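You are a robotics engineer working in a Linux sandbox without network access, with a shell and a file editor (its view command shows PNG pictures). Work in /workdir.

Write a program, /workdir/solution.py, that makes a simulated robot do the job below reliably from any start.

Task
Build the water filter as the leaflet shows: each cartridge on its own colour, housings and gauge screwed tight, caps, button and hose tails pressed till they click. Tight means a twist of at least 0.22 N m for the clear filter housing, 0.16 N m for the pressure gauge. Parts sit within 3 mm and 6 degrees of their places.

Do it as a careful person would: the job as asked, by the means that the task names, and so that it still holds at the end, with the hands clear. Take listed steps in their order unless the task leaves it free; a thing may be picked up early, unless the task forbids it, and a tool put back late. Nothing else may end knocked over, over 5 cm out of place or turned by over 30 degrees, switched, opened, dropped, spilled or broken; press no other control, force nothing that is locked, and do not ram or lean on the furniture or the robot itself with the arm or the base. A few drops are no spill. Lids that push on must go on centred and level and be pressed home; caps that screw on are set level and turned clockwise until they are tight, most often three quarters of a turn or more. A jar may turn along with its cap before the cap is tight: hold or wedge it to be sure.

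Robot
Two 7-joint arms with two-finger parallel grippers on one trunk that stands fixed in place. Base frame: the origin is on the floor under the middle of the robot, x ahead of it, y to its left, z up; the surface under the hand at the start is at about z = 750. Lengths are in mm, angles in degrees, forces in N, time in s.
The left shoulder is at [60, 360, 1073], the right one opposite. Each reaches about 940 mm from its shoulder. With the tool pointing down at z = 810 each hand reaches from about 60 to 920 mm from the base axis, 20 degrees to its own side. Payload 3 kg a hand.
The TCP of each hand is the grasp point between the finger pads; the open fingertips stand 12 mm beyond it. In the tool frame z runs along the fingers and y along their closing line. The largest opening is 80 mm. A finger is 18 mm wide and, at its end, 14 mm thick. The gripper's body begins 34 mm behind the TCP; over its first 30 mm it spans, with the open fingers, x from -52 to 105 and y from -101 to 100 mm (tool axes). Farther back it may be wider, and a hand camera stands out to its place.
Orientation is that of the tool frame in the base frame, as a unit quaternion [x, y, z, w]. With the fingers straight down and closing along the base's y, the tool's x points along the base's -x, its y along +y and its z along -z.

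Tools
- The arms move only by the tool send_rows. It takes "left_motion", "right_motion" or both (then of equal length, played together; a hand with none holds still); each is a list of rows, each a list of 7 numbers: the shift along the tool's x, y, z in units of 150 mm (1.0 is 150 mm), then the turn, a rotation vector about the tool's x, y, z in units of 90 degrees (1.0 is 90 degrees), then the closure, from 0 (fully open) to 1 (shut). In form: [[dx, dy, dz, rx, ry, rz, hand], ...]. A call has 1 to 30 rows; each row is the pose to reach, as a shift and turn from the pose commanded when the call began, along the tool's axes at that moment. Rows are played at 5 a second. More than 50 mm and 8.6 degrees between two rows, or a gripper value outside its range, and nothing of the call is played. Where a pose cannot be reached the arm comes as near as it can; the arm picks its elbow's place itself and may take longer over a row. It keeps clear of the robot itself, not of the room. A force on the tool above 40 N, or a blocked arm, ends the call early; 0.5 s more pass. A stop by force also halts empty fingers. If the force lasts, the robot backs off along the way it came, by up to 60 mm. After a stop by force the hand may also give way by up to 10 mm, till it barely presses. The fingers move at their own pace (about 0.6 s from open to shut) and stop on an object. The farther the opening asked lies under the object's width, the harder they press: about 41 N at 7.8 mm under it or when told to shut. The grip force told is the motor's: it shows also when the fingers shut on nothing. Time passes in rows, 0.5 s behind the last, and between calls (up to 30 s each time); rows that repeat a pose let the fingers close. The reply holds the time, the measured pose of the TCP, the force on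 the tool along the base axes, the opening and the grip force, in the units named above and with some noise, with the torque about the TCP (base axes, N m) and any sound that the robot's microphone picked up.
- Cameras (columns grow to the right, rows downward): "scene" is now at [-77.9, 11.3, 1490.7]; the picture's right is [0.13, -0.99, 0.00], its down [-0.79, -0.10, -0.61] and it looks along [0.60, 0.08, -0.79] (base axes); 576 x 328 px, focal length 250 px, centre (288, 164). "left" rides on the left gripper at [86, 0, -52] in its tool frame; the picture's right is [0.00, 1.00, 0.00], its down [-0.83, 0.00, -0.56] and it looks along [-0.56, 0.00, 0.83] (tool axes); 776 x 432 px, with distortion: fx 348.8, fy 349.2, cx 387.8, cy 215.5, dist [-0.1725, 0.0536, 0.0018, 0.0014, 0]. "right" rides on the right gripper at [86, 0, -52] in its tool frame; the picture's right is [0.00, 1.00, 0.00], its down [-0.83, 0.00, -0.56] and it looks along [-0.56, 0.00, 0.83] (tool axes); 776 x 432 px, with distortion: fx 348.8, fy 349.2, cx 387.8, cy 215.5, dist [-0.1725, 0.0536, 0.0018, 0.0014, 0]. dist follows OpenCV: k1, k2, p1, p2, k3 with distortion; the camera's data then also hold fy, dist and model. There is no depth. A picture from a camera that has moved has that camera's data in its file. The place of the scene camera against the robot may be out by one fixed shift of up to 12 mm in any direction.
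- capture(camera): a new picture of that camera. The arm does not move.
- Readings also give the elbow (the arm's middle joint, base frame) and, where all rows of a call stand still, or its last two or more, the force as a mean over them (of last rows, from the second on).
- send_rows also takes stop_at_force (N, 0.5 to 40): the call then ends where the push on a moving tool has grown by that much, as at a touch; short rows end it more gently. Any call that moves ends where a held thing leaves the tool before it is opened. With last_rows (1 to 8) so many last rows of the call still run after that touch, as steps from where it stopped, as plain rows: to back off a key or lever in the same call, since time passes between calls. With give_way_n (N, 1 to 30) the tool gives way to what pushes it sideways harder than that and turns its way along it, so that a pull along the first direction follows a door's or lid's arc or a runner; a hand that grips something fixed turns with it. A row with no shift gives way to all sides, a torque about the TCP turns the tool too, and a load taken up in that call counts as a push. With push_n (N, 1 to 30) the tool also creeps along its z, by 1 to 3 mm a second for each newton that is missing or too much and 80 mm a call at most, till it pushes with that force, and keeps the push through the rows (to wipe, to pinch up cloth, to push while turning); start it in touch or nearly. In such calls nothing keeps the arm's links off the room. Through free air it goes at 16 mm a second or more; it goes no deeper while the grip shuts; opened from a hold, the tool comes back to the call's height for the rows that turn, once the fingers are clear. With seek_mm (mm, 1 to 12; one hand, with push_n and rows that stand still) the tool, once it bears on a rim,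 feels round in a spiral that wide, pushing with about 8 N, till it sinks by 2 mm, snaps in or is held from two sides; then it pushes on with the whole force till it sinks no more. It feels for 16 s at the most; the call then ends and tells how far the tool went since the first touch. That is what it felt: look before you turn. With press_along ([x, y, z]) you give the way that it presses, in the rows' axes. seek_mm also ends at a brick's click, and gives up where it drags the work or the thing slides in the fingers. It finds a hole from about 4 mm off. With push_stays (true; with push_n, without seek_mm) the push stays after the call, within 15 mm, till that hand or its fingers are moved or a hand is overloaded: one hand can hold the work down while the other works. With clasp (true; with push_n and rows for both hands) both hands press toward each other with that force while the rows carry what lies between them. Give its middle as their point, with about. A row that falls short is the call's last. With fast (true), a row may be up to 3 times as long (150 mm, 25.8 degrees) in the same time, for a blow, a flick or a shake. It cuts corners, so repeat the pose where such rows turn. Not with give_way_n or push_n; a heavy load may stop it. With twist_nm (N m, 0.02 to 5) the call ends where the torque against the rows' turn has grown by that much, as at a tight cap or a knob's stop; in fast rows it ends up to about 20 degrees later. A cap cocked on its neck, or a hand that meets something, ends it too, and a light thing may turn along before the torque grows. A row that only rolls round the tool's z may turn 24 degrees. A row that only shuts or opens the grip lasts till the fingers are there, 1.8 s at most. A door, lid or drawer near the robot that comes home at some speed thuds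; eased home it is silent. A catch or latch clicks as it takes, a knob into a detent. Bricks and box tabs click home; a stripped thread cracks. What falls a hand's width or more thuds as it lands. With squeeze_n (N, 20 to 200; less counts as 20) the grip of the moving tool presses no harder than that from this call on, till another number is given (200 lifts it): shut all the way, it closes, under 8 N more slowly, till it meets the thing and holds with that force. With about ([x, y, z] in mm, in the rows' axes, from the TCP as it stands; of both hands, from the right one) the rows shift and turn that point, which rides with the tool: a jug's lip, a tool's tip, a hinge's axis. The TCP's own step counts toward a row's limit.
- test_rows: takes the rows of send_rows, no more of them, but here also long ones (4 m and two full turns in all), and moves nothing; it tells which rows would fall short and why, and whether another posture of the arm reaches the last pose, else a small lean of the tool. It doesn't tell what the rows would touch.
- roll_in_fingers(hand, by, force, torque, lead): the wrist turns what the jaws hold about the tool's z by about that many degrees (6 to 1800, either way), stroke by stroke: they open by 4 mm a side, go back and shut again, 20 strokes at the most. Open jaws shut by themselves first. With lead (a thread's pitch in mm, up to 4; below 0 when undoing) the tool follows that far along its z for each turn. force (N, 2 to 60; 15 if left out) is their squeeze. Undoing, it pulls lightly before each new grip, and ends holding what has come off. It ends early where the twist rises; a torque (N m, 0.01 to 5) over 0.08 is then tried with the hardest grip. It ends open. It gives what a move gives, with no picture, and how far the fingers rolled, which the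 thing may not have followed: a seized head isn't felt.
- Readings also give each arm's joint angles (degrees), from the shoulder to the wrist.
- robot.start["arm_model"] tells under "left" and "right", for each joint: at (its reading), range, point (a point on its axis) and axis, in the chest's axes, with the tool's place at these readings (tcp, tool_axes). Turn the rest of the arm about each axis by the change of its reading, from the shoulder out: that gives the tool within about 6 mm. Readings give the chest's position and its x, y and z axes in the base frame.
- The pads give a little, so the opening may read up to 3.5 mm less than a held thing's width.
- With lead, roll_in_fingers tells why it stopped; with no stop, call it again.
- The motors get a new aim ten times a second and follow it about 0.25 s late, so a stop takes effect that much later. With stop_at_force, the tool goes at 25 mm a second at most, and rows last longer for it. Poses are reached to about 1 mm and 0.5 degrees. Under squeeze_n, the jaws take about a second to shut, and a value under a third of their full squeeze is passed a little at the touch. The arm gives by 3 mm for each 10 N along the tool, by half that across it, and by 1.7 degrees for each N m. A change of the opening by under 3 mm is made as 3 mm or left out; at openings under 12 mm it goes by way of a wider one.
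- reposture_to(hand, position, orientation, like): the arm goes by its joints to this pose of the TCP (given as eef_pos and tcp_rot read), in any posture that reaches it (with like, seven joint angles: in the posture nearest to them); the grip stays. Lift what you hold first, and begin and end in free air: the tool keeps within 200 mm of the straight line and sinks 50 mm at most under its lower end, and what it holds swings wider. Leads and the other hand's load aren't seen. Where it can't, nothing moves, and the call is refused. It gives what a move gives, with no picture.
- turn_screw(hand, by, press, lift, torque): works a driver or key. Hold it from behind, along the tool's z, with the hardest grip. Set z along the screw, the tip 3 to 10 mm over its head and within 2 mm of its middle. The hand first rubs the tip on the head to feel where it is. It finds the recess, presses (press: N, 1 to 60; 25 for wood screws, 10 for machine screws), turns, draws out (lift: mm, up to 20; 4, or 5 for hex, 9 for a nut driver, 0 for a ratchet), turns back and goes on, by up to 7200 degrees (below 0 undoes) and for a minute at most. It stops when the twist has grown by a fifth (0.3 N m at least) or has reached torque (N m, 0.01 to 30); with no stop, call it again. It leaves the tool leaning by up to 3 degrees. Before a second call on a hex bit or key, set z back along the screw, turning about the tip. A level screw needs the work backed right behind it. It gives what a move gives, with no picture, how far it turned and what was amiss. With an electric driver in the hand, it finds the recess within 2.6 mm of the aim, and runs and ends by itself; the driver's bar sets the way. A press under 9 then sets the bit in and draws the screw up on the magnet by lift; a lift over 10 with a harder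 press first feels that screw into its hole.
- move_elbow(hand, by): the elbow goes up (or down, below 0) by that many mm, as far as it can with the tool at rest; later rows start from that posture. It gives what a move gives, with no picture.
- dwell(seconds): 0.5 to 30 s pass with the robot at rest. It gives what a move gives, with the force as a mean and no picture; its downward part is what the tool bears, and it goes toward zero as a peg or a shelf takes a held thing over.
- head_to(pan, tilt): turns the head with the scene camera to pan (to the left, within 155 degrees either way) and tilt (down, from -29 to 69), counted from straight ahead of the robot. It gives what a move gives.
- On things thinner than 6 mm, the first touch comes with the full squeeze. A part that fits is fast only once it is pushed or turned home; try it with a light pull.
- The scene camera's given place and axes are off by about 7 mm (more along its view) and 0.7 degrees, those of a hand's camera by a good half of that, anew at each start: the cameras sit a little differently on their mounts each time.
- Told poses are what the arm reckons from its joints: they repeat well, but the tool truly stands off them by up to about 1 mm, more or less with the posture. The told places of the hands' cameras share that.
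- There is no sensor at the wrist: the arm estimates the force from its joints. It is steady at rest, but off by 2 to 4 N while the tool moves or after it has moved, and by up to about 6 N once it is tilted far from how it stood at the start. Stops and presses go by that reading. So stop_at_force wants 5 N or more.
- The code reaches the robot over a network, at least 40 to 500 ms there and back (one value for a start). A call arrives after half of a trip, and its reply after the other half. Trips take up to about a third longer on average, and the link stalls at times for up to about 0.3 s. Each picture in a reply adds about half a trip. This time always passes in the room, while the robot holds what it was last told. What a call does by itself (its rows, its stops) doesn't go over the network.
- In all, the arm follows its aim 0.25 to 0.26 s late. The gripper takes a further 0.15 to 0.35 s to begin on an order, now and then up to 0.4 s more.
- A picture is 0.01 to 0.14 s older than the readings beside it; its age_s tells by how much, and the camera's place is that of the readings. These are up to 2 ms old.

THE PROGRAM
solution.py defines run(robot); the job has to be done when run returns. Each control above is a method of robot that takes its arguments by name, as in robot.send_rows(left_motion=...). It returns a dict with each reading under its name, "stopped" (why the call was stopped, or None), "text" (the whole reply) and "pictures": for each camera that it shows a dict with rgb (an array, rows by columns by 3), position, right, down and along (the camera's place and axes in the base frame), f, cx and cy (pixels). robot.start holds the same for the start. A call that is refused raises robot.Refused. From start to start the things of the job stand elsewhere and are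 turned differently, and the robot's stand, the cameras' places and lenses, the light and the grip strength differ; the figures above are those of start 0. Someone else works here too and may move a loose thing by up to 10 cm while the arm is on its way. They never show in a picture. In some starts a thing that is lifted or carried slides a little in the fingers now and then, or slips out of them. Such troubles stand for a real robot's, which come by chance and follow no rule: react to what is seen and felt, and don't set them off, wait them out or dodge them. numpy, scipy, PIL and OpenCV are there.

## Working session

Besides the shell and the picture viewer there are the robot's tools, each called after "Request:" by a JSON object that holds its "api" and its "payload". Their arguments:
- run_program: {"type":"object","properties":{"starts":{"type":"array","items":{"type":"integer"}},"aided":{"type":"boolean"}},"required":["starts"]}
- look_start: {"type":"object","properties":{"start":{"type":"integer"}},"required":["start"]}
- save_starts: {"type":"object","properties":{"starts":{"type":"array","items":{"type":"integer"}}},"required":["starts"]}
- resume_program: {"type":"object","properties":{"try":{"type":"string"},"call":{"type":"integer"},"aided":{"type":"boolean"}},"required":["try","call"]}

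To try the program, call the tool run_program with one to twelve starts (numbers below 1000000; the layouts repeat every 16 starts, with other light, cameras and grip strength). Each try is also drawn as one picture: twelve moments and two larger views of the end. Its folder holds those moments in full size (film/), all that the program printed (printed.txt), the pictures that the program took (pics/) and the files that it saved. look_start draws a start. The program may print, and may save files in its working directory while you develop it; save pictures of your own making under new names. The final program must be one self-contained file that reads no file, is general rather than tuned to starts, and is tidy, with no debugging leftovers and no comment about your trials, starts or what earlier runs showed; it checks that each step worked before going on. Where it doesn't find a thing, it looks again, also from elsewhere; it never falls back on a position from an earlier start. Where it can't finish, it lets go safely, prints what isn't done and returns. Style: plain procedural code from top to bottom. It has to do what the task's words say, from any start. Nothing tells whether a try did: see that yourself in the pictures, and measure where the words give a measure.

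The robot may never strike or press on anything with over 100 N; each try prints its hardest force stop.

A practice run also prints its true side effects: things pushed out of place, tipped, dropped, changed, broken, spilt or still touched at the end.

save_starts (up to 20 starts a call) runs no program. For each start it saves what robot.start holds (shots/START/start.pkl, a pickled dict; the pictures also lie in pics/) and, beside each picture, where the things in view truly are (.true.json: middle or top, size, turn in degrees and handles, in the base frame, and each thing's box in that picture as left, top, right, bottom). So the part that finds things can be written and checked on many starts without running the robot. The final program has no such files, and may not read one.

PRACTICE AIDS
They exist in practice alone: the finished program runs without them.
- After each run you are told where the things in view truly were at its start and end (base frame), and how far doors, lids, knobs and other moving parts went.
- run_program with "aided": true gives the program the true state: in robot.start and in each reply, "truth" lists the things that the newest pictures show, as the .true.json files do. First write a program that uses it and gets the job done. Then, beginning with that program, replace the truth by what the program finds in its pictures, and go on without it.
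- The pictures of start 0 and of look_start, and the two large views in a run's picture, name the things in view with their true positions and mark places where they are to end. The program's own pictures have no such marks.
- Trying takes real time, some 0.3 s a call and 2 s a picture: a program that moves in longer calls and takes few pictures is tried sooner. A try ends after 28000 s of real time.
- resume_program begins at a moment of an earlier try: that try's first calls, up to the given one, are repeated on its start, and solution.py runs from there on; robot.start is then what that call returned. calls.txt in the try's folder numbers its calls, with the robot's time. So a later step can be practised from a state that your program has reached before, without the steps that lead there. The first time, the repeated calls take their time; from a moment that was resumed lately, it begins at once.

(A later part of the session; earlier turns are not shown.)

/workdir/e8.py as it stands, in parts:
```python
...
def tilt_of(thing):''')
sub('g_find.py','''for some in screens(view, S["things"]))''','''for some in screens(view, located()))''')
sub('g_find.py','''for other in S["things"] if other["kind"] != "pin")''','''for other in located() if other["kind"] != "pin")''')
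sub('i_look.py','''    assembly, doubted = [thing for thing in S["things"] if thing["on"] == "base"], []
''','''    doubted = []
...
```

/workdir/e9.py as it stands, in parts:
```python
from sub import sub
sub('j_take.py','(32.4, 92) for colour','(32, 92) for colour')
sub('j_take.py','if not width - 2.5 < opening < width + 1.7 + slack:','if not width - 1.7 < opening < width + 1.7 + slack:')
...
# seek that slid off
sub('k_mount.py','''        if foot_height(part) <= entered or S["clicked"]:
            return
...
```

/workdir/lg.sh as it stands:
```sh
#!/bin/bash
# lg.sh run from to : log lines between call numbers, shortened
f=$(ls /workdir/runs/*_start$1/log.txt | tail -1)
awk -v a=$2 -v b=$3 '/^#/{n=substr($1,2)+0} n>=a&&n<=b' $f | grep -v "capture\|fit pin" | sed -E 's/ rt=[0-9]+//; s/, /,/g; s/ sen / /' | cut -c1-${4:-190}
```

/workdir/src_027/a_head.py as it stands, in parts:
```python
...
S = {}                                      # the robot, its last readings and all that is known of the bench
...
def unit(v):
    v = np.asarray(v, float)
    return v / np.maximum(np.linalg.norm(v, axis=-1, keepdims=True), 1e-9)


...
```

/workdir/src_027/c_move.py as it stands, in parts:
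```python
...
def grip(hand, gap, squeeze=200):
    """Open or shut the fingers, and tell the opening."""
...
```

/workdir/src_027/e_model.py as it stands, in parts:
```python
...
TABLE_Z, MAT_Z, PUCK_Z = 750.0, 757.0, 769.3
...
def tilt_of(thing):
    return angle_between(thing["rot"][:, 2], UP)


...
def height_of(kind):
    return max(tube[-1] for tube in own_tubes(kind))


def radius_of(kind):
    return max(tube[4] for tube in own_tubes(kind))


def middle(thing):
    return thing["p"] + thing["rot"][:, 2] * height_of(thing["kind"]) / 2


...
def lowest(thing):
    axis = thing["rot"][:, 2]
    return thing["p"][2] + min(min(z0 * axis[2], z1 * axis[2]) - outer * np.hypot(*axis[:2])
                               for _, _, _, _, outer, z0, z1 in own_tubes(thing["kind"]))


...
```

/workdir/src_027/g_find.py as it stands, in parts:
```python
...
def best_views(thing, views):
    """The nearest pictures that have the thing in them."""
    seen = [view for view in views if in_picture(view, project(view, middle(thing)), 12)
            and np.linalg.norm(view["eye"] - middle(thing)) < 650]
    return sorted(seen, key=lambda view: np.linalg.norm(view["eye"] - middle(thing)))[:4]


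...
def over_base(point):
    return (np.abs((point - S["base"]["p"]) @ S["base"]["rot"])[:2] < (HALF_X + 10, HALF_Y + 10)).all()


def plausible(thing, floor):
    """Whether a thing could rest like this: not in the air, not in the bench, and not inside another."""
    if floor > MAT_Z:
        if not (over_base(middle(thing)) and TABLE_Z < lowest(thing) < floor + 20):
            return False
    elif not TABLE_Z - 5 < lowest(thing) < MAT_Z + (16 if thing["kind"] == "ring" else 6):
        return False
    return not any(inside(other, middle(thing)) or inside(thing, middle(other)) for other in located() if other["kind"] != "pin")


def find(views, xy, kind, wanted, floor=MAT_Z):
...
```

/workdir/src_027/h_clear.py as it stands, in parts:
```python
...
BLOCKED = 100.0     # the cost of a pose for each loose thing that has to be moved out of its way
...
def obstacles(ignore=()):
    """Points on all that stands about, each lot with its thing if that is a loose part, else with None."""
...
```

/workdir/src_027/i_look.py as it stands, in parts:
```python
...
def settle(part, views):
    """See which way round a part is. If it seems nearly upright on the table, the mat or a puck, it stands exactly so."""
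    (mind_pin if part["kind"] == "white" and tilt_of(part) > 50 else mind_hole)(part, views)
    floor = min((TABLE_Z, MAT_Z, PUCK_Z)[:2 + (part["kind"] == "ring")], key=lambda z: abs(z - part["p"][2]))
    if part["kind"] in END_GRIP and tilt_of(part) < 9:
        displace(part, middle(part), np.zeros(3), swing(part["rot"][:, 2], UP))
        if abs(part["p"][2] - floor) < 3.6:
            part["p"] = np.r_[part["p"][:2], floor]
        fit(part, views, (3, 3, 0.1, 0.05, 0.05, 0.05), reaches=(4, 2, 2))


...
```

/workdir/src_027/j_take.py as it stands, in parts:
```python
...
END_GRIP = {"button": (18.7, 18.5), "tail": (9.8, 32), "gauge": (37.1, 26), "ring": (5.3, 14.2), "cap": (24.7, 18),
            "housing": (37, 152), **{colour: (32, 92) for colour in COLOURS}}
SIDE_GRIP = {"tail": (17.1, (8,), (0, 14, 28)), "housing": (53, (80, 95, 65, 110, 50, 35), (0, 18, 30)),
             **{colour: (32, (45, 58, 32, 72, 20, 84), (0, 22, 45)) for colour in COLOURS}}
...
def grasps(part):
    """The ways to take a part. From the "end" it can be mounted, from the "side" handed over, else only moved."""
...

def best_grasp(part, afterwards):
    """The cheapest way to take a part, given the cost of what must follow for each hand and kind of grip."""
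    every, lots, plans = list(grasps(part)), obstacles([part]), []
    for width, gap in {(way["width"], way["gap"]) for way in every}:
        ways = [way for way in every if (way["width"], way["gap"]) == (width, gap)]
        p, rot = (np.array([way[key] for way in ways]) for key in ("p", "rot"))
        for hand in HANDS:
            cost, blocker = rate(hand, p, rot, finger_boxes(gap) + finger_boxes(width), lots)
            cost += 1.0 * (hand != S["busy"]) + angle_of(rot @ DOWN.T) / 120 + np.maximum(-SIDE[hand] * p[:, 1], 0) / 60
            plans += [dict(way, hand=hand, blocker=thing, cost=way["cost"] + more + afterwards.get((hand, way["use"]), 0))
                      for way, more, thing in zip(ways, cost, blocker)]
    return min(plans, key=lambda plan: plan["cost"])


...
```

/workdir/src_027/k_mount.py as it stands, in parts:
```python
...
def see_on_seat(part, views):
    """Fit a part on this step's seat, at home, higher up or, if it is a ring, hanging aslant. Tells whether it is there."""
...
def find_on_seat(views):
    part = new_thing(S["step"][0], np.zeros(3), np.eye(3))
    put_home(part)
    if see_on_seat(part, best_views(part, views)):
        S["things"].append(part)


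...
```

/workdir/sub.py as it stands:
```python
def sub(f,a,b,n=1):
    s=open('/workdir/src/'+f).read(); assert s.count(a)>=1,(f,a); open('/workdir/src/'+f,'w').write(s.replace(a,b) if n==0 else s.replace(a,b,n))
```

View /workdir/v/a.png

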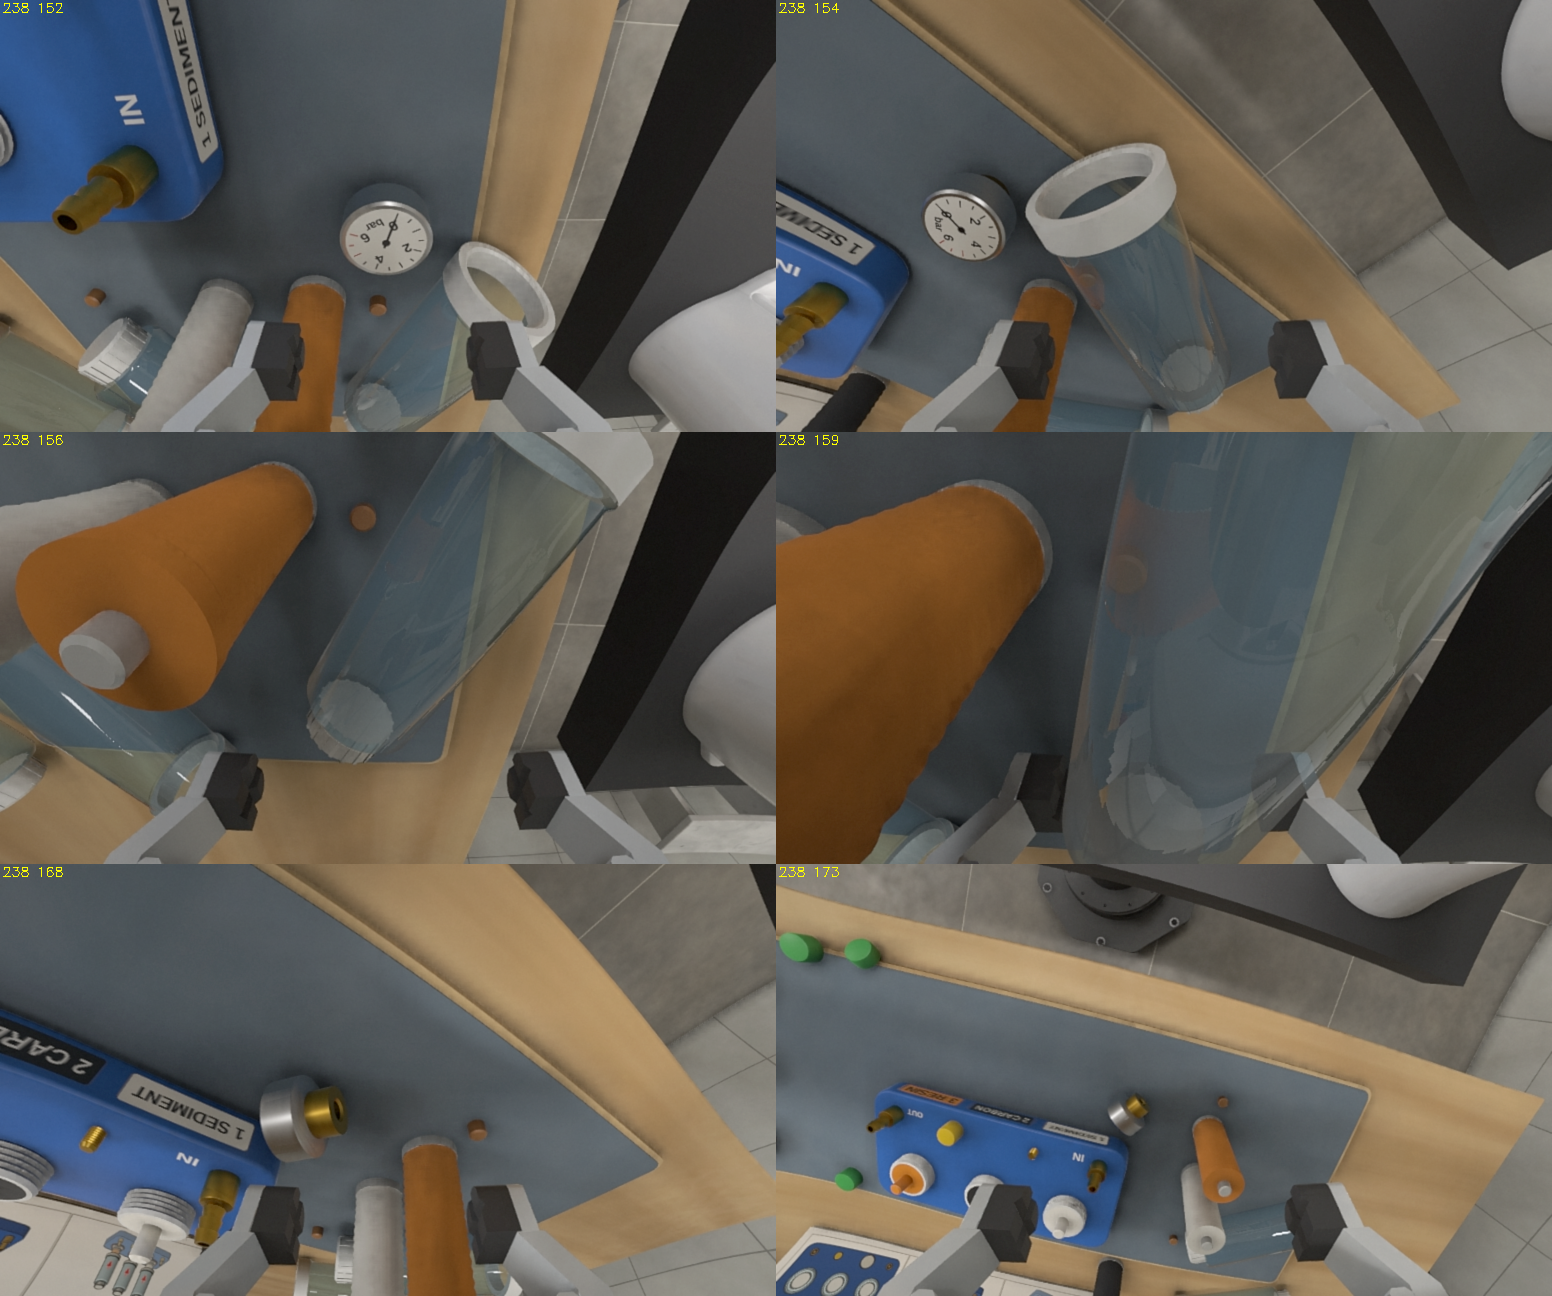

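```bash
cd /workdir
python3 - <<'E'
from sub import sub
sub('j_take.py','''def best_grasp(part, afterwards):
    """The cheapest way to take a part, given the cost of what must follow for each hand and kind of grip."""
    every, lots, plans = list(grasps(part)), obstacles([part]), []
''','''def jostled(way, lots):
    """The things that a long, lying part would swing into as fingers that come askew turn it square."""
    part, across = way["part"], way["rot"][:, 1]
    axis, radius = part["rot"][:, 2], radius_of(part["kind"])
    if part["kind"] not in SIDE_GRIP or abs(axis @ across) < 0.1:
        return []
    along = np.linspace(radius / 2, height_of(part["kind"]) - radius / 2, 16) - (way["p"] - part["p"]) @ axis
    spines = way["p"] + along[:, None] * unit(axis - np.multiply.outer((0, 0.5, 1), axis @ across * across))[:, None]
    rooms = [cKDTree(points).query(spines)[0].min(1) for _, points in lots]
    return [thing for (thing, _), (now, *swung) in zip(lots, rooms) if min(swung) < min(now - 1, radius + 4)]


def best_grasp(part, afterwards):
    """The cheapest way to take a part, given the cost of what must follow for each hand and kind of grip."""
    every, lots, plans = list(grasps(part)), obstacles([part]), []
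    for way in every:
        hit = jostled(way, lots)
        way.update(cost=way["cost"] + BLOCKED * len(hit), blocker=next(filter(None, hit), None) if S["failures"] < 3 else None)
''')
sub('j_take.py','''plans += [dict(way, hand=hand, blocker=thing, cost=''','''plans += [dict(way, hand=hand, blocker=thing or way["blocker"], cost=''')
sub('g_find.py','''    """Whether a thing could rest like this: not in the air, not in the bench, and not inside another."""
    if floor > MAT_Z:
        if not (over_base(middle(thing)) and TABLE_Z < lowest(thing) < floor + 20):
            return False
    elif not TABLE_Z - 5 < lowest(thing) < MAT_Z + (16 if thing["kind"] == "ring" else 6):
        return False
''','''    """Whether a thing could rest like this: not in the air, not in the bench, and not inside another.
    One that shows clearly may also lie on top of something or dip over the bench's edge."""
    clear = thing["score"] > 0.45
    if floor > MAT_Z:
        if not (over_base(middle(thing)) and TABLE_Z < lowest(thing) < floor + 20):
            return False
    elif not TABLE_Z - 5 - clear * height_of(thing["kind"]) / 8 < lowest(thing) < MAT_Z + (16 if clear or thing["kind"] == "ring" else 6):
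        return False
''')
sub('k_mount.py','''    if see_on_seat(part, best_views(part, views)):
''','''    if see_on_seat(part, best_views(part, views)) and (part["evidence"] > 0 or part["kind"] != "housing"):
''')
sub('i_look.py','''    if part["kind"] in END_GRIP and tilt_of(part) < 9:
''','''    if part["kind"] in END_GRIP and tilt_of(part) < (18 if part["kind"] == "gauge" else 9):
''')
E
./rep.sh 027 | cut -c1-170
```

```text
== 224 (L0) END 1614.0 cpu 186.1 The water filter is built.
g 1466.89 0.54; h 1120.63 0.44; h 1120.88 0.39; h 1120.1 0.49; staged 3
== 226 (L2) END 1533.3 cpu 171.77 The water filter is built.
TROUBLE #247 the ring has slipped
g 1477.08 0.44; h 1121.22 0.49; h 1120.22 0.6; h 1121.0 0.58; staged 1
== 228 (L4) END 3641.6 cpu 467.54 Stopped because the housing is not to be seen. Not done: housing (orange)
TROUBLE #593 the housing is not where it was
TROUBLE #638 the housing is not where it was
TROUBLE #762 the housing is not where it was
TROUBLE #810 the fingers did not get the housing
TROUBLE #825 the housing is not where it was
TROUBLE #876 the housing is not where it was
TROUBLE #922 the housing is not where it was
TROUBLE #975 the housing is not where it was
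TROUBLE #1029 the housing is not where it was
TROUBLE #1070 the housing is not where it was
TROUBLE #1081 the housing is not where it was
TROUBLE #1126 the housing is not to be seen
TROUBLE #1171 the housing is not to be seen
TROUBLE #1217 the housing is not to be seen
TROUBLE #1260 the housing is not to be seen
TROUBLE #1303 the housing is not to be seen
     20 MISSING {'housing': 1}
      1 MISSING {'housing': 2}
g 1472.72 0.55; h 1119.35 0.56; h 1121.68 0.86; staged 4
#407 sen t=1087.7 stop_=7 L5 [694.9 410.9 786.0]   heard: thud
== 229 (L5) END 1372.8 cpu 179.7 The water filter is built.
g 1462.36 0.45; h 1119.04 0.5; h 1120.8 0.5; h 1119.41 0.61; staged 2
#237 sen t=541.6 squee=20 R1 [466.9 -277.8 785.0]  STOP row 1 (right hand): F passed its limit at 40 N; cp is now the measured one
== 231 (L7) END 1484.3 cpu 186.16 The water filter is built.
TROUBLE #322 the ring has slipped
PLAN #329 finish ('ring', 'orange')
g 1469.64 0.38; h 1119.93 0.57; h 1121.55 0.58; h 1120.63 0.61; staged 6
== 232 (L8) END 1496.0 cpu 179.9 The water filter is built.
TROUBLE #256 the ring has slipped
TROUBLE #297 the fingers did not get the ring
g 1462.02 0.49; h 1120.87 0.6; h 1120.5 0.46; h 1121.15 0.48; staged 3
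== 233 (L9) END 1631.2 cpu 176.78 The water filter is built.
g 1464.8 0.29; h 1120.78 0.56; h 1121.63 0.51; h 1120.09 0.53; staged 4
#269 sen t=731.0 squee=20 R1 [416.8 -183.0 785.0]  STOP row 1 (right hand): F passed its limit at 40 N; cp is now the measured one
== 234 (L10) END 1491.1 cpu 169.03 The water filter is built.
g 1457.13 0.27; g 1477.13 0.55; h 1121.05 0.51; h 1121.05 0.58; h 1120.61 0.56; staged 1
== 236 (L12) END 1579.9 cpu 200.21 The water filter is built.
TROUBLE #42 the right hand does not get to [294. 310. 821.]
TROUBLE #280 the ring has slipped
TROUBLE #294 the fingers did not get the ring
TROUBLE #403 the fingers did not get the cap
g 1462.63 0.39; h 1119.63 0.67; h 1121.18 0.6; h 1120.51 0.59; staged 4
#36 sen t=111.5  R30 [294.6 310.0 923.4]   right hand out of reach,approached as far as the arm can: row 30 (row 30: the arm would
#42 sen t=126.4  R8 [291.9 310.4 927.7]   right hand out of reach,approached as far as the arm can: row 4 (row 4: the arm would me
#43 sen t=129.8 stop_=7 R11 [274.8 303.3 965.1]   right hand out of reach,approached as far as the arm can: row 10 (row 10: the ar
#275 sen t=667.4 stop_=7 R16 [503.0 -266.4 784.8]  STOP row 16 (right hand): F passed its limit at 40 N; cp is now the measured on
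#335 sen t=806.4 squee=20 R1 [432.8 -281.6 784.3]  STOP row 1 (right hand): F passed its limit at 40 N; cp is now the measured one
== 237 (L13) END 1461.1 cpu 179.49 The water filter is built.
TROUBLE #275 the ring has slipped
g 1460.7 0.7; h 1120.27 0.58; h 1121.71 0.53; h 1121.58 0.55; staged 1
#271 sen t=620.1 squee=20 R1 [462.6 -338.4 785.0]  STOP row 1 (right hand): F passed its limit at 40 N; cp is now the measured one
#426 sen t=961.9 stop_=7 L16 [280.4 -38.1 770.5]  STOP row 16 (left hand): F passed its limit at 40 N; cp is now the measured one
#526 sen t=1169.7  R30 [409.2 -290.4 986.4]   right hand out of reach,approached as far as the arm can: row 14 (row 14: joint 5,6 
#527 sen t=1170.5  R3 [408.6 -289.8 988.4]   right hand out of reach,approached as far as the arm can: row 1 (row 1: joint 5,6 at 
#528 sen t=1171.2  R3 [408.6 -289.7 991.0]   right hand out of reach,approached as far as the arm can: row 1 (row 1: joint 5,6 at 
#529 sen t=1172.0  R2 [408.5 -288.9 993.5]   right hand out of reach,approached as far as the arm can: row 1 (row 1: joint 5,6 at 
== 238 (L14) END 1803.3 cpu 209.56 The water filter is built.
TROUBLE #39 the button is not where it was
TROUBLE #170 the gauge is not where it was
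TROUBLE #197 the gauge is not where it was
g 1464.31 0.42; h 1120.13 0.59; h 1121.78 0.52; h 1122.38 0.61; staged 8
#189 sen t=552.4  R29 [306.1 160.2 838.0]   right hand out of reach,approached as far as the arm can: row 8 (row 8: the arm would 
#190 sen t=553.6  R9 [305.8 160.2 837.8]   right hand out of reach,approached as far as the arm can: row 1 (row 1: the arm would m
#191 sen t=554.8  R9 [305.8 160.2 837.9]   right hand out of reach,approached as far as the arm can: row 1 (row 1: the arm would m
#192 sen t=556.0  R8 [305.9 160.2 837.8]   right hand out of reach,approached as far as the arm can: row 1 (row 1: the arm would m
#308 sen t=845.4 squee=20 R1 [457.9 -231.1 784.8]  STOP row 1 (right hand): F passed its limit at 40 N; cp is now the measured one
== 252 (L12) END 1444.9 cpu 180.37 The water filter is built.
TROUBLE #43 the right hand does not get to [294. 308. 820.]
g 1466.78 0.48; h 1121.15 0.61; h 1120.5 0.59; h 1121.2 0.62; staged 4
#37 sen t=110.8  R30 [294.2 296.5 948.2]   right hand out of reach,approached as far as the arm can: row 28 (row 28: the arm would
#43 sen t=125.2  R9 [295.6 304.9 948.2]   right hand out of reach,approached as far as the arm can: row 3 (row 3: the arm would me
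#44 sen t=127.6 stop_=7 R11 [282.0 298.6 977.5]   right hand out of reach,approached as far as the arm can: row 8 (row 8: the arm 
#64 sen t=178.5  R29 [357.6 237.1 829.5]   right hand out of reach,approached as far as the arm can: row 3 (row 3: the arm would m
#65 sen t=179.3  R9 [357.5 237.0 829.5]   right hand out of reach,approached as far as the arm can: row 1 (row 1: the arm would me
#66 sen t=180.1  R9 [357.6 237.0 829.5]   right hand out of reach,approached as far as the arm can: row 1 (row 1: the arm would me
#67 sen t=180.9  R8 [357.5 237.1 829.5]   right hand out of reach,approached as far as the arm can: row 1 (row 1: the arm would me
#266 sen t=632.8 squee=20 R1 [595.3 -265.9 784.7]  STOP row 1 (right hand): F passed its limit at 40 N; cp is now the measured one
```

```bash
cd /workdir; for a in "226 240 249" "231 315 331" "232 250 258" "232 290 298" "236 273 296" "237 268 276"; do echo "-- $a"; ./lg.sh $a 150 | grep -v "fit base\|fit cap\|STOCK\|fit housing\|fit white\|fit black\|fit orange"; done
```

```text
-- 226 240 249
#240 t=597.0  L3 [389.6 -272.5 843.4] F[-2.2 -0.6 0.3] T0.09 o14.0 q3=41 q7=83 
  fit ring  0.67/30 moved [0.8,0.5,0.2] 0.3d ERR[0.5 -0.6 -0.3] tilt 0/0
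#242 t=601.7 stop_=7 L16 [391.0 -271.7 784.7] F[-2.3 0.9 2.9] T0.25 o13.8 q3=38 q7=83 
#243 t=602.9  L2 [390.9 -271.7 784.7] F[-2.1 2.7 4.1] T0.22 o13.8 q3=37 q7=84 
#244 t=604.5 squee=20 L1 [391.0 -272.0 784.7] F[-2.4 -0.5 4.0] T0.24 o5.4 q3=37 q7=84 
  fit ring left 0.68/19 moved [0.0,-0.0,1.4] 0.2d ERR[-0.3 0.8 -0.1] tilt 1/2
#246 t=606.9 stop_=7 L5 [391.0 -271.2 802.5] F[-1.2 -0.1 -1.3] T0.06 o5.4 q3=38 q7=83 
#247 t=609.4  L17 [458.1 -171.9 839.7] F[-0.2 -1.4 -0.3] T0.28 o0.0 q3=42 q7=71 STOP row 8 (left hand): the held thing left the tool; cp is now the me
TROUBLE #247 the ring has slipped
#248 t=612.2 stop_=7 L10 [459.3 -175.0 889.0] F[0.0 -1.6 -1.7] T0.12 o0.0 q3=44 q7=70 
#249 t=619.2  L29 [495.1 -162.2 1005.5] F[-1.7 -0.7 0.3] T0.29 o79.9 q3=67 q7=-81 
-- 231 315 331
#315 t=733.1 squee=20 L1 [399.2 -276.0 784.0] F[0.1 -1.3 1.6] T0.21 o5.4 q3=38 q7=83 
  fit ring left 0.72/21 moved [0.5,-0.0,0.5] 0.2d ERR[-1.1 -0.1 0.0] tilt 0/1
#317 t=735.1 stop_=7 L5 [398.8 -274.6 803.5] F[-1.4 1.3 -0.4] T-0.06 o5.4 q3=39 q7=82 
#318 t=739.4  L17 [550.4 -48.3 862.1] F[0.2 -0.1 1.1] T0.12 o5.4 q3=43 q7=62 
  fit ring left 0.75/23 moved [-0.2,0.0,-0.1] 0.1d ERR[-1.2 -0.4 0.1] tilt 0/1
#320 t=743.1 stop_=7 L11 [551.3 -48.8 823.5] F[-0.2 0.6 2.3] T0.25 o5.4 q3=40 q7=64 
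  fit ring left 0.70/20 moved [-0.2,-0.3,0.0] 0.2d ERR[-1.3 -0.2 0.5] tilt 0/1
#322 t=744.9 stop_=7 L5 [551.2 -52.7 817.9] F[-2.4 0.2 1.3] T0.29 o0.0 q3=39 q7=64 STOP row 5 (left hand): the held thing left the tool; cp is now the
TROUBLE #322 the ring has slipped
#323 t=747.8 stop_=7 L11 [551.0 -52.6 867.9] F[-0.3 -0.2 0.2] T-0.07 o0.0 q3=42 q7=62 
#324 t=754.8  L30 [586.5 -42.7 1006.4] F[-1.9 1.7 0.5] T0.03 o80.0 q3=69 q7=-92 
#326 t=759.2  L17 [550.9 -16.0 1006.0] F[0.1 -1.0 0.1] T0.27 o80.0 q3=58 q7=-28 
#328 t=763.6  L17 [515.8 -43.4 1006.1] F[0.3 0.8 0.7] T0.13 o80.0 q3=50 q7=37 
  fit ring  0.65/65 moved [0.8,-0.6,0.4] 1.8d 65 62 57 52 53 46 48 53 44 54 ERR[1.1 -0.9 -0.4] tilt 2/0
PLAN #329 finish ('ring','orange')
#330 t=772.0  L24 [300.2 579.7 1118.9] F[-1.9 1.5 2.4] T0.05 o80.0 q3=2 q7=-44 
#331 t=777.8  R24 [551.0 -77.1 861.5] F[-0.9 0.3 -0.1] T0.06 o20.1 q3=37 q7=48 
-- 232 250 258
  fit ring  0.72/34 moved [0.6,0.2,0.2] 0.6d ERR[0.5 0.0 -0.3] tilt 1/0
#251 t=569.4 stop_=7 R16 [491.2 -225.3 784.9] F[-0.5 -1.7 2.4] T0.37 o13.8 q3=15 q7=32 STOP row 16 (right hand): F changed by as much as was asked; cp
#252 t=570.5  R2 [491.2 -225.1 784.9] F[-0.7 -3.0 3.5] T0.22 o14.1 q3=15 q7=32 
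#253 t=572.3 squee=20 R1 [491.6 -223.8 784.6] F[-1.0 -2.1 2.8] T0.21 o5.4 q3=14 q7=32 
  fit ring right 0.66/18 moved [0.1,-0.3,1.3] 0.2d ERR[0.8 -0.3 -0.2] tilt 0/0
#255 t=574.2 stop_=7 R5 [491.6 -224.6 803.0] F[-0.2 -0.3 0.8] T-0.27 o5.4 q3=17 q7=30 
#256 t=576.5  R17 [517.8 -85.5 866.9] F[-1.3 -1.1 -0.1] T0.0 o0.0 q3=22 q7=42 STOP row 8 (right hand): the held thing left the tool; cp is now the mea
TROUBLE #256 the ring has slipped
#257 t=579.3 stop_=7 R11 [517.8 -85.0 917.1] F[-0.3 -0.7 -0.3] T-0.11 o0.0 q3=24 q7=38 
#258 t=582.2  R10 [480.6 -95.0 1006.0] F[0.6 -0.4 -0.6] T-0.22 o80.1 q3=26 q7=15 
-- 232 290 298
  fit ring  0.68/20 moved [-0.3,-0.8,0.9] 3.6d 20 18 12 -13 10 -0 -1 5 7 11 ERR[1.1 -0.5 0.3] tilt 3/0
seated ring [-0.3,-0.8,0.9] 3.56
PLAN #290 t=644.1 ring>orange: right end ring [399.0,-250.0,771.0] tilt 0 cost 11 mount
#291 t=649.8  R17 [421.0 -238.2 843.7] F[-0.6 -0.9 0.0] T0.12 o14.3 q3=1 q7=79 
  fit ring  0.70/33 moved [0.3,-0.1,0.1] 0.7d ERR[0.4 -0.6 -0.4] tilt 1/0
#293 t=654.3 stop_=7 R16 [421.7 -238.1 784.9] F[0.2 -1.5 1.8] T0.13 o14.3 q3=1 q7=79 STOP row 16 (right hand): F changed by as much as was asked; cp n
#294 t=655.3  R2 [421.7 -238.1 784.8] F[-0.3 -1.6 4.5] T0.14 o14.3 q3=1 q7=79 
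#295 t=657.2 squee=20 R1 [420.7 -238.0 784.7] F[-0.7 -2.7 1.4] T0.15 o0.0 q3=0 q7=80 STOP row 1 (right hand): the held thing left the tool; cp is now 
#296 t=658.0 squee=20 R1 [420.7 -238.0 784.7] F[-0.8 -2.8 0.7] T0.15 o0.0 q3=0 q7=80 
#297 t=659.2 squee=200 R1 [420.7 -238.0 784.7] F[-0.4 -2.5 0.2] T0.15 o17.0 q3=0 q7=80 
TROUBLE #297 the fingers did not get the ring
#298 t=662.0 stop_=7 R11 [421.4 -238.1 833.8] F[-1.0 -1.2 0.7] T-0.15 o17.0 q3=0 q7=79 
-- 236 273 296
#273 t=663.0  R19 [502.4 -266.3 844.2] F[-0.3 -0.1 0.2] T0.05 o13.9 q3=23 q7=20 
  fit ring  0.66/29 moved [0.6,-0.5,-0.3] 0.8d ERR[0.3 0.2 -0.8] tilt 1/0
#275 t=667.4 stop_=7 R16 [503.0 -266.4 784.8] F[-0.4 -1.0 0.1] T-0.02 o13.9 q3=15 q7=27 STOP row 16 (right hand): F passed its limit at 40 N; cp is no
#276 t=668.5  R2 [502.8 -266.5 784.7] F[1.9 -1.1 2.7] T0.03 o13.9 q3=15 q7=27 
#277 t=670.7 squee=20 R1 [501.5 -266.8 784.5] F[0.0 -1.3 3.5] T-0.03 o5.5 q3=16 q7=26 
  fit ring right 0.67/19 moved [-1.3,-0.0,1.2] 0.3d ERR[-1.1 1.1 -0.3] tilt 0/1
#279 t=672.6 stop_=7 R5 [501.7 -266.7 803.1] F[1.8 -0.8 -2.4] T-0.09 o5.5 q3=18 q7=24 
#280 t=676.0  R19 [544.3 -28.5 865.1] F[1.0 -1.8 -0.5] T0.01 o0.0 q3=23 q7=47 STOP row 13 (right hand): the held thing left the tool; cp is now the me
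TROUBLE #280 the ring has slipped
#281 t=678.8 stop_=7 R11 [544.7 -27.5 915.7] F[1.0 -0.3 -2.1] T-0.01 o0.0 q3=25 q7=44 
#282 t=681.8  R10 [508.2 -37.8 1006.1] F[1.5 -0.3 -0.2] T-0.14 o80.1 q3=29 q7=22 
#284 t=686.0  R16 [543.7 -65.7 1005.3] F[-0.3 1.6 0.7] T0.0 o80.1 q3=33 q7=-42 
#286 t=690.3  R16 [580.2 -38.6 1006.3] F[-0.4 -0.9 0.2] T0.0 o80.1 q3=42 q7=-111 
  fit ring  0.04/-41 moved [-0.1,0.2,0.4] 0.4d -41 -46 -54 -60 -59 -58 -46 -43 -48 -59 ERR[-1.0 -85.9 0.1] tilt 1/0
PLAN #287 t=690.3 ring>black: right end ring [557.0,-90.0,807.0] tilt 43 cost 7 mount
#288 t=704.6  R30 [578.7 -75.2 913.4] F[0.2 -0.4 0.5] T0.13 o14.1 q3=16 q7=60 
#289 t=706.9  R8 [578.6 -81.8 888.9] F[-0.6 -0.9 1.0] T-0.03 o14.1 q3=10 q7=92 
  fit ring  0.68/29 moved [0.2,0.1,-0.2] 0.5d ERR[-1.0 0.8 0.2] tilt 43/43
#291 t=711.1 stop_=7 R16 [579.2 -80.8 828.0] F[0.7 0.8 1.6] T0.03 o14.1 q3=10 q7=94 
#292 t=712.2  R2 [579.3 -80.8 828.2] F[0.7 0.9 1.5] T0.04 o14.1 q3=10 q7=94 
#293 t=713.9 squee=20 R1 [579.2 -81.3 828.1] F[0.4 0.8 0.2] T0.02 o0.0 q3=10 q7=94 
#294 t=715.1 squee=200 R1 [579.2 -81.3 828.2] F[0.5 0.9 0.2] T0.02 o17.2 q3=10 q7=94 
TROUBLE #294 the fingers did not get the ring
#295 t=718.0 stop_=7 R11 [578.6 -81.5 878.2] F[0.6 -0.7 -2.1] T0.02 o17.2 q3=11 q7=92 
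#296 t=722.6  R18 [519.7 -99.7 1006.4] F[1.3 -0.7 -0.9] T-0.04 o80.1 q3=20 q7=14 
-- 237 268 276
  fit ring  0.64/28 moved [-0.2,-0.3,0.6] 0.9d ERR[0.5 -0.4 0.2] tilt 1/0
#269 t=618.1 stop_=7 R16 [462.7 -338.1 785.0] F[2.9 -2.8 2.3] T0.04 o13.9 q3=20 q7=84 STOP row 16 (right hand): F changed by as much as was asked; cp 
#270 t=619.0  R2 [462.8 -338.1 784.9] F[2.3 -2.6 5.1] T0.05 o14.1 q3=20 q7=84 
#271 t=620.1 squee=20 R1 [462.6 -338.4 785.0] F[2.6 -2.5 0.7] T0.09 o5.8 q3=20 q7=84 STOP row 1 (right hand): F passed its limit at 40 N; cp is now th
#272 t=622.2 squee=20 R1 [462.6 -338.4 785.2] F[2.6 -2.2 -0.1] T0.08 o5.6 q3=20 q7=84 
  fit ring right 0.67/19 moved [-0.1,-0.2,1.2] 0.1d ERR[0.5 0.6 0.7] tilt 0/0
#274 t=623.9 stop_=7 R5 [462.6 -338.5 804.8] F[3.0 -2.6 -1.0] T0.07 o5.6 q3=25 q7=79 
#275 t=626.0  R19 [501.0 -236.7 855.3] F[1.1 -3.1 1.0] T0.14 o0.0 q3=34 q7=83 STOP row 7 (right hand): the held thing left the tool; cp is now the mea
TROUBLE #275 the ring has slipped
#276 t=628.7 stop_=7 R11 [501.1 -236.0 905.8] F[1.2 -2.9 -0.3] T0.03 o0.0 q3=37 q7=75 
```

```bash
cd /workdir; grep -h "^TROUBLE" runs/02[0-7]_start*/log.txt | sed -E 's/#[0-9]+ //; s/\[.*//' | sort | uniq -c | sort -rn | head -30; for r in 020 021 024 026 027; do echo $r $(ls -d runs/${r}_start* | wc -l) $(grep -h "^TROUBLE.*slipped" runs/${r}_start*/log.txt | awk '{print $4}' | sort | uniq -c); done; grep -c "TROUBLE.*slipped" runs/02[0-7]_start*/log.txt | grep -v ":0" | sed 's/runs.//; s/.log.txt//' | tr '\n' ' '
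```

```text
     20 TROUBLE the housing is not where it was
     13 TROUBLE the housing is not to be seen
     12 TROUBLE no hand can get at the button
     10 TROUBLE the ring has slipped
     10 TROUBLE the gauge is not where it was
      8 TROUBLE the ring does not sit at its place
      8 TROUBLE the left hand was stopped on its way
      7 TROUBLE no hand can get at the white
      6 TROUBLE the fingers did not get the ring
      5 TROUBLE reposture_to was refused: it found no way there; nothing moved
      4 TROUBLE the gauge has slipped
      3 TROUBLE the white has slipped
      3 TROUBLE the right hand does not get to 
      3 TROUBLE the fingers did not get the gauge
      3 TROUBLE the fingers did not get the cap
      2 TROUBLE the tail is not where it was
      2 TROUBLE the tail does not click
      2 TROUBLE the fingers do not get down beside the tail
      2 TROUBLE the cap is not where it was
      2 TROUBLE the button is not where it was
      1 TROUBLE the tail has slipped
      1 TROUBLE the right hand was stopped on its way
      1 TROUBLE the orange is not where it was
      1 TROUBLE the orange has slipped
      1 TROUBLE the left hand does not get to 
      1 TROUBLE the housing does not come free
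      1 TROUBLE the gauge is not seen on its seat
      1 TROUBLE the fingers do not get down beside the orange
      1 TROUBLE the fingers do not come away from the ring
      1 TROUBLE the fingers did not get the housing
020 6 2 ring
021 12 3 gauge 1 ring 1 white
024 12 1 black 1 orange 1 ring 1 tail
026 12 1 button 1 gauge 1 ring 2 white
027 12 5 ring
020_start166:1 020_start169:1 021_start177:1 021_start185:1 021_start190:3 024_start192:1 024_start199:1 024_start201:1 024_start203:1 026_start198:1 026_start215:2 026_start217:1 026_start222:1 027_start226:1 027_start231:1 027_start232:1 027_start236:1 027_start237:1 
```

```bash
cd /workdir; for a in "236 396 405" "236 34 80" "231 34 62"; do echo "-- $a"; ./lg.sh $a 150 | grep -v "fit base\|STOCK\|fit housing\|fit white\|fit black\|fit orange\|fit ring\|fit tail"; done; grep -h "^PLAN" runs/027_start23[16]/log.txt | grep "cap\|button" | cut -c1-110
```

```text
-- 236 396 405
#396 t=926.9  L3 [553.5 -66.2 955.9] F[-2.8 0.7 0.6] T0.02 o44.2 q3=41 q7=56 
seated orange [0.1,0.0,-0.7] 0.21
PLAN #397 t=926.9 cap>white: right end cap [604.0,-178.0,764.0] tilt 0 cost 1 mount
#398 t=934.2  L25 [301.7 580.3 1119.8] F[1.3 -0.5 1.0] T0.19 o44.2 q3=-8 q7=-38 
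#399 t=939.8  R22 [602.8 -176.7 835.5] F[0.1 -0.5 -0.6] T-0.04 o39.4 q3=30 q7=50 
  fit cap  0.58/14 moved [-0.1,0.2,0.4] 2.6d 14 14 1 -3 -3 1 -0 7 ERR[-0.5 0.3 0.4] tilt 3/0
#401 t=944.1 stop_=7 R16 [604.4 -177.1 775.3] F[0.2 -1.6 1.3] T0.03 o39.4 q3=26 q7=54 
#402 t=945.4 squee=200 R1 [604.4 -177.1 775.2] F[0.3 -1.5 1.2] T0.05 o0.0 q3=26 q7=54 
#403 t=946.6 squee=200 R1 [604.4 -177.1 775.3] F[0.3 -1.5 1.2] T0.05 o37.0 q3=26 q7=54 
TROUBLE #403 the fingers did not get the cap
#404 t=949.5 stop_=7 R11 [604.0 -177.3 825.1] F[1.0 -1.0 -1.9] T-0.12 o37.0 q3=29 q7=51 
#405 t=953.1  R13 [567.1 -176.6 1006.2] F[0.0 -1.1 0.0] T-0.07 o80.1 q3=42 q7=23 
-- 236 34 80
#34 t=73.9  R13 [331.0 -561.8 1047.5] F[0.8 -1.0 -0.2] T-0.19 o80.1 q3=14 q7=-74 
PLAN #35 t=73.9 button>button: right other button [325.0,321.0,760.0] tilt 89 cost 64 STAGE
#36 t=111.5  R30 [294.6 310.0 923.4] F[0.3 0.9 0.1] T-0.03 o34.1 q3=52 q7=-85  right hand out of reach,approached as far as the arm can: row 30 (row 3
#37 t=113.2  R5 [295.1 308.9 1040.1] F[0.4 1.4 0.0] T0.03 o34.1 q3=58 q7=-94 
#38 t=114.0  R1 [294.6 310.5 1040.1] F[0.3 0.5 0.1] T0.07 o34.1 q3=58 q7=-94 
#39 t=114.9  R1 [294.5 310.4 1025.3] F[0.9 -0.9 0.7] T0.08 o34.1 q3=57 q7=-92 
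#40 rep t=118.2  R0 [479.8 -300.6 1025.4] F[0.6 1.0 -0.7] T-0.11 o34.1 q3=2 q7=8 
#41 t=124.9  R30 [303.9 268.4 950.0] F[0.1 -0.6 1.0] T0.07 o34.1 q3=32 q7=-80 
#42 t=126.4  R8 [291.9 310.4 927.7] F[0.9 -0.8 0.3] T0.07 o34.1 q3=32 q7=-89  right hand out of reach,approached as far as the arm can: row 4 (row 4: 
TROUBLE #42 the right hand does not get to [294. 310. 821.]
#43 t=129.8 stop_=7 R11 [274.8 303.3 965.1] F[2.2 -0.4 -1.9] T0.01 o34.1 q3=12 q7=-97  right hand out of reach,approached as far as the arm can: row 1
#44 t=132.7  R9 [361.4 321.2 1005.4] F[-0.4 -0.8 -0.1] T-0.02 o80.1 q3=13 q7=-99 
#46 t=137.1  R17 [334.6 357.6 1005.2] F[0.7 -1.6 -0.9] T-0.12 o80.1 q3=34 q7=-174 
#48 t=144.2  R30 [306.9 345.3 1005.7] F[0.5 -1.1 -0.1] T-0.12 o80.1 q3=6 q7=2 
#49 t=148.3  R17 [292.0 340.2 1006.1] F[1.0 -1.2 -0.3] T-0.01 o80.1 q3=-5 q7=90 
  fit button  0.61/36 moved [-0.7,0.2,0.2] 2.8d ERR[-1.3 0.1 -0.1] tilt 90/90
PLAN #50 t=148.3 button>button: right other button [324.0,321.0,760.0] tilt 90 cost 66 STAGE
#51 t=156.0  R15 [304.4 313.3 825.6] F[1.1 -0.9 -0.9] T0.01 o33.4 q3=26 q7=81 
  fit button  0.53/11 moved [0.0,0.2,0.5] 3.0d 11 3 8 2 -4 -4 -5 -1 ERR[-1.3 0.5 0.0] tilt 93/90
#53 t=160.4 stop_=7 R16 [319.8 320.0 767.7] F[-0.3 -0.4 1.7] T0.05 o33.4 q3=23 q7=82 
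#54 t=161.7 squee=200 R1 [319.8 320.0 768.5] F[0.1 -0.2 2.4] T0.02 o18.7 q3=23 q7=82 
  fit button right 0.13/-2 moved [0.0,-0.0,0.1] 0.3d ERR[-9.1 -2.3 0.1] tilt 93/90
#56 t=163.7 stop_=7 R5 [320.1 319.8 788.0] F[-0.6 -0.3 -1.7] T-0.09 o18.7 q3=24 q7=81 
#57 t=170.4  R24 [373.4 209.8 795.3] F[0.1 -0.6 0.2] T-0.06 o18.7 q3=27 q7=-29 
#58 t=173.1 stop_=7 R12 [379.9 200.4 785.0] F[0.2 0.9 1.8] T-0.06 o18.7 q3=28 q7=-28 STOP row 10 (right hand): F changed by as much as was asked; cp n
#59 t=174.4 stop_=7 R6 [378.5 200.5 784.6] F[1.0 0.0 2.0] T-0.15 o18.7 q3=28 q7=-28 STOP row 3 (right hand): F changed by as much as was asked; cp now
#60 t=175.7  R2 [377.7 201.3 784.1] F[0.4 -0.8 0.8] T-0.02 o30.8 q3=28 q7=-28 
#61 t=177.7 stop_=7 R7 [368.5 216.4 802.7] F[1.4 -0.5 -0.9] T-0.03 o30.8 q3=28 q7=-29 
#62 t=179.0  R3 [356.6 237.0 826.6] F[1.2 -0.2 0.1] T-0.05 o30.8 q3=28 q7=-31 
PLAN #62 t=179.0 button>button: right end button [381.0,196.0,765.0] tilt 0 cost 9 mount
#63 t=186.1  R28 [381.1 195.6 835.9] F[-0.5 0.6 -0.4] T-0.1 o33.9 q3=60 q7=-147 
  fit button  0.63/17 moved [-1.9,8.9,0.0] 3.5d 17 17 -1 3 7 -5 -5 0 ERR[-1.2 -0.4 -0.5] tilt 4/0
#65 t=190.7 stop_=7 R17 [379.0 205.3 775.6] F[0.3 -0.3 1.0] T0.01 o33.9 q3=54 q7=-146 
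#66 t=192.0 squee=200 R1 [379.1 205.3 775.7] F[0.2 -0.7 0.5] T0.03 o18.9 q3=54 q7=-146 
  fit button right 0.39/2 moved [0.1,-0.0,0.0] 0.0d ERR[-1.2 -0.3 -0.5] tilt 0/0
#68 t=194.0 stop_=7 R5 [379.2 205.3 795.5] F[0.1 0.7 -1.6] T-0.07 o18.9 q3=55 q7=-146 
#69 t=198.2  R16 [493.3 -24.9 848.0] F[0.1 0.5 0.2] T-0.03 o18.9 q3=60 q7=-124 
  fit button right 0.36/2 moved [0.1,-0.0,0.1] 0.2d 2 -5 -5 -7 ERR[-1.4 -0.2 -1.0] tilt 0/0
#71 t=201.2 stop_=7 R9 [494.1 -24.4 820.8] F[0.6 -0.5 0.8] T-0.08 o18.9 q3=56 q7=-122 
  fit button right 0.20/-1 moved [0.1,-0.0,-0.1] 0.0d -1 -2 -5 -6 ERR[-1.6 0.2 -0.3] tilt 0/0
#73 t=204.5 stop_=7 R10 [493.7 -24.0 806.7] F[0.5 -0.6 2.4] T-0.03 o18.9 q3=54 q7=-121 
  height button 30.83 aside [-0.2,0.4,0.0] clicked False
#74 t=206.1 push_=9 R5 [494.0 -23.9 806.4] F[0.2 -1.1 9.0] T-0.05 o18.9 q3=54 q7=-121 
  height button 30.53 aside [0.1,0.5,0.0] clicked False
#75 t=207.8 push_=15 R5 [494.1 -24.1 805.3] F[-2.3 -1.4 16.3] T0.0 o18.9 q3=53 q7=-121  heard: snap
  height button 29.43 aside [0.2,0.3,-0.0] clicked True
#76 t=209.2  R2 [494.0 -25.1 806.6] F[0.5 0.6 0.1] T-0.02 o30.8 q3=54 q7=-121 
#77 t=211.1 stop_=7 R6 [493.5 -25.1 833.1] F[0.5 -0.2 -1.8] T-0.2 o30.8 q3=57 q7=-123 
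#78 t=212.3  R3 [493.7 -25.0 867.0] F[-0.3 0.0 0.2] T-0.06 o30.8 q3=62 q7=-126 
PLAN #78 t=212.3 tail>in: right side tail [416.0,154.0,765.0] tilt 97 cost 17 mount
#79 t=220.7  R30 [408.8 147.7 944.7] F[-0.6 -2.7 -0.5] T-0.07 o30.8 q3=35 q7=57 
#80 t=222.6  R6 [405.7 154.1 831.0] F[0.6 -0.7 0.4] T-0.02 o30.8 q3=29 q7=70 
-- 231 34 62
#35 t=75.6  R13 [331.1 -563.2 1046.1] F[0.8 -0.7 0.3] T0.1 o80.0 q3=14 q7=-75 
PLAN #36 t=75.6 button>button: left side housing [411.0,80.0,784.0] tilt 90 cost 8 STAGE
#37 t=109.1  R13 [300.3 -580.5 1119.8] F[0.3 0.6 -1.2] T0.05 o80.0 q3=7 q7=-48 
#38 t=114.7  L22 [399.1 103.1 844.9] F[-0.2 -0.2 0.0] T0.02 o68.0 q3=39 q7=-15 
#40 t=119.0 stop_=7 L16 [399.9 101.3 784.5] F[0.9 -1.5 1.2] T0.21 o68.0 q3=25 q7=-1 
#41 t=120.7 squee=200 L1 [400.0 101.5 784.3] F[1.0 -1.5 1.2] T0.22 o53.4 q3=25 q7=-0 
#43 t=122.8 stop_=7 L5 [399.3 101.7 804.9] F[-0.3 -1.4 -0.3] T0.06 o53.4 q3=30 q7=-5 
#44 t=130.1  L30 [467.7 92.1 931.3] F[-2.3 1.9 -0.6] T0.81 o53.4 q3=72 q7=-124 
#45 t=132.3  L8 [481.0 89.8 920.0] F[-2.9 2.1 -2.0] T0.69 o53.4 q3=71 q7=-180 
#46 t=138.3  R24 [415.3 70.9 1082.5] F[-0.1 0.1 0.0] T0.08 o52.9 q3=60 q7=-54 
#48 t=140.7  R7 [482.3 89.8 1082.0] F[0.8 -0.3 0.6] T0.08 o52.9 q3=55 q7=-49 
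#50 t=145.6 stop_=7 R16 [481.9 88.0 1020.9] F[0.5 0.8 0.1] T-0.07 o52.9 q3=55 q7=-46 
#51 t=147.3 squee=200 R1 [481.4 88.0 1020.9] F[-0.5 0.1 -0.1] T-0.08 o36.9 q3=55 q7=-46 
#52 t=148.6 squee=200 L1 [480.8 89.4 919.8] F[-0.4 1.6 1.7] T0.55 o69.3 q3=71 q7=-180 
#53 t=150.6  L7 [449.0 195.0 920.4] F[-1.5 3.3 -0.9] T0.67 o69.3 q3=72 q7=-169 
#55 t=157.4  L28 [300.3 579.5 1120.6] F[-1.5 0.3 0.3] T0.08 o69.3 q3=136 q7=-4 
#56 rep t=163.4  L0 [300.2 579.8 1119.2] F[1.3 -0.5 -0.7] T0.11 o69.3 q3=-1 q7=-42 
#57 t=170.5  R29 [520.1 -470.7 926.4] F[0.6 0.9 -0.5] T0.09 o36.9 q3=27 q7=-133 
#58 t=173.3 stop_=7 R11 [520.2 -470.6 901.5] F[0.1 1.2 1.2] T0.1 o36.9 q3=26 q7=-131 
#59 t=174.9  R2 [520.2 -470.6 901.5] F[0.1 1.4 0.8] T0.12 o48.9 q3=26 q7=-131 
#60 t=176.8 stop_=7 R6 [519.9 -470.4 927.6] F[-1.0 0.5 -0.5] T0.03 o48.9 q3=26 q7=-133 
#61 t=178.0  R3 [519.8 -470.1 961.6] F[-0.4 -0.1 0.4] T0.04 o48.9 q3=26 q7=-135 
PLAN #61 t=178.0 button>button: right other button [326.0,83.0,760.0] tilt 98 cost 26 STAGE
#62 t=184.6  R24 [325.4 83.0 824.3] F[0.4 0.0 -0.3] T0.02 o26.8 q3=42 q7=-10 
PLAN #36 t=75.6 button>button: left side housing [411.0, 80.0, 784.0] tilt 90 cost 8 STAGE
PLAN #61 t=178.0 button>button: right other button [326.0, 83.0, 760.0] tilt 98 cost 26 STAGE
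PLAN #73 t=204.9 button>button: right other button [370.0, 84.0, 767.0] tilt 90 cost 56 STAGE
PLAN #75 t=210.4 button>button: right other button [370.0, 85.0, 767.0] tilt 88 cost 55 STAGE
PLAN #86 t=235.1 button>button: right end button [371.0, 86.0, 765.0] tilt 0 cost 2 mount
PLAN #381 t=877.7 cap>white: right end cap [663.0, -236.0, 757.0] tilt 0 cost 1 mount
PLAN #398 t=917.4 cap>black: right end cap [374.0, -96.0, 764.0] tilt 0 cost 2 mount
PLAN #414 t=947.7 cap>orange: right end cap [509.0, -154.0, 764.0] tilt 0 cost 5 mount
PLAN #35 t=73.9 button>button: right other button [325.0, 321.0, 760.0] tilt 89 cost 64 STAGE
PLAN #50 t=148.3 button>button: right other button [324.0, 321.0, 760.0] tilt 90 cost 66 STAGE
PLAN #62 t=179.0 button>button: right end button [381.0, 196.0, 765.0] tilt 0 cost 9 mount
PLAN #397 t=926.9 cap>white: right end cap [604.0, -178.0, 764.0] tilt 0 cost 1 mount
PLAN #410 t=961.5 cap>white: right end cap [530.0, -173.0, 764.0] tilt 0 cost 1 mount
PLAN #426 t=999.0 cap>black: right end cap [404.0, -192.0, 764.0] tilt 0 cost 4 mount
PLAN #443 t=1032.3 cap>orange: left end cap [366.0, -145.0, 764.0] tilt 0 cost 4 mount
```

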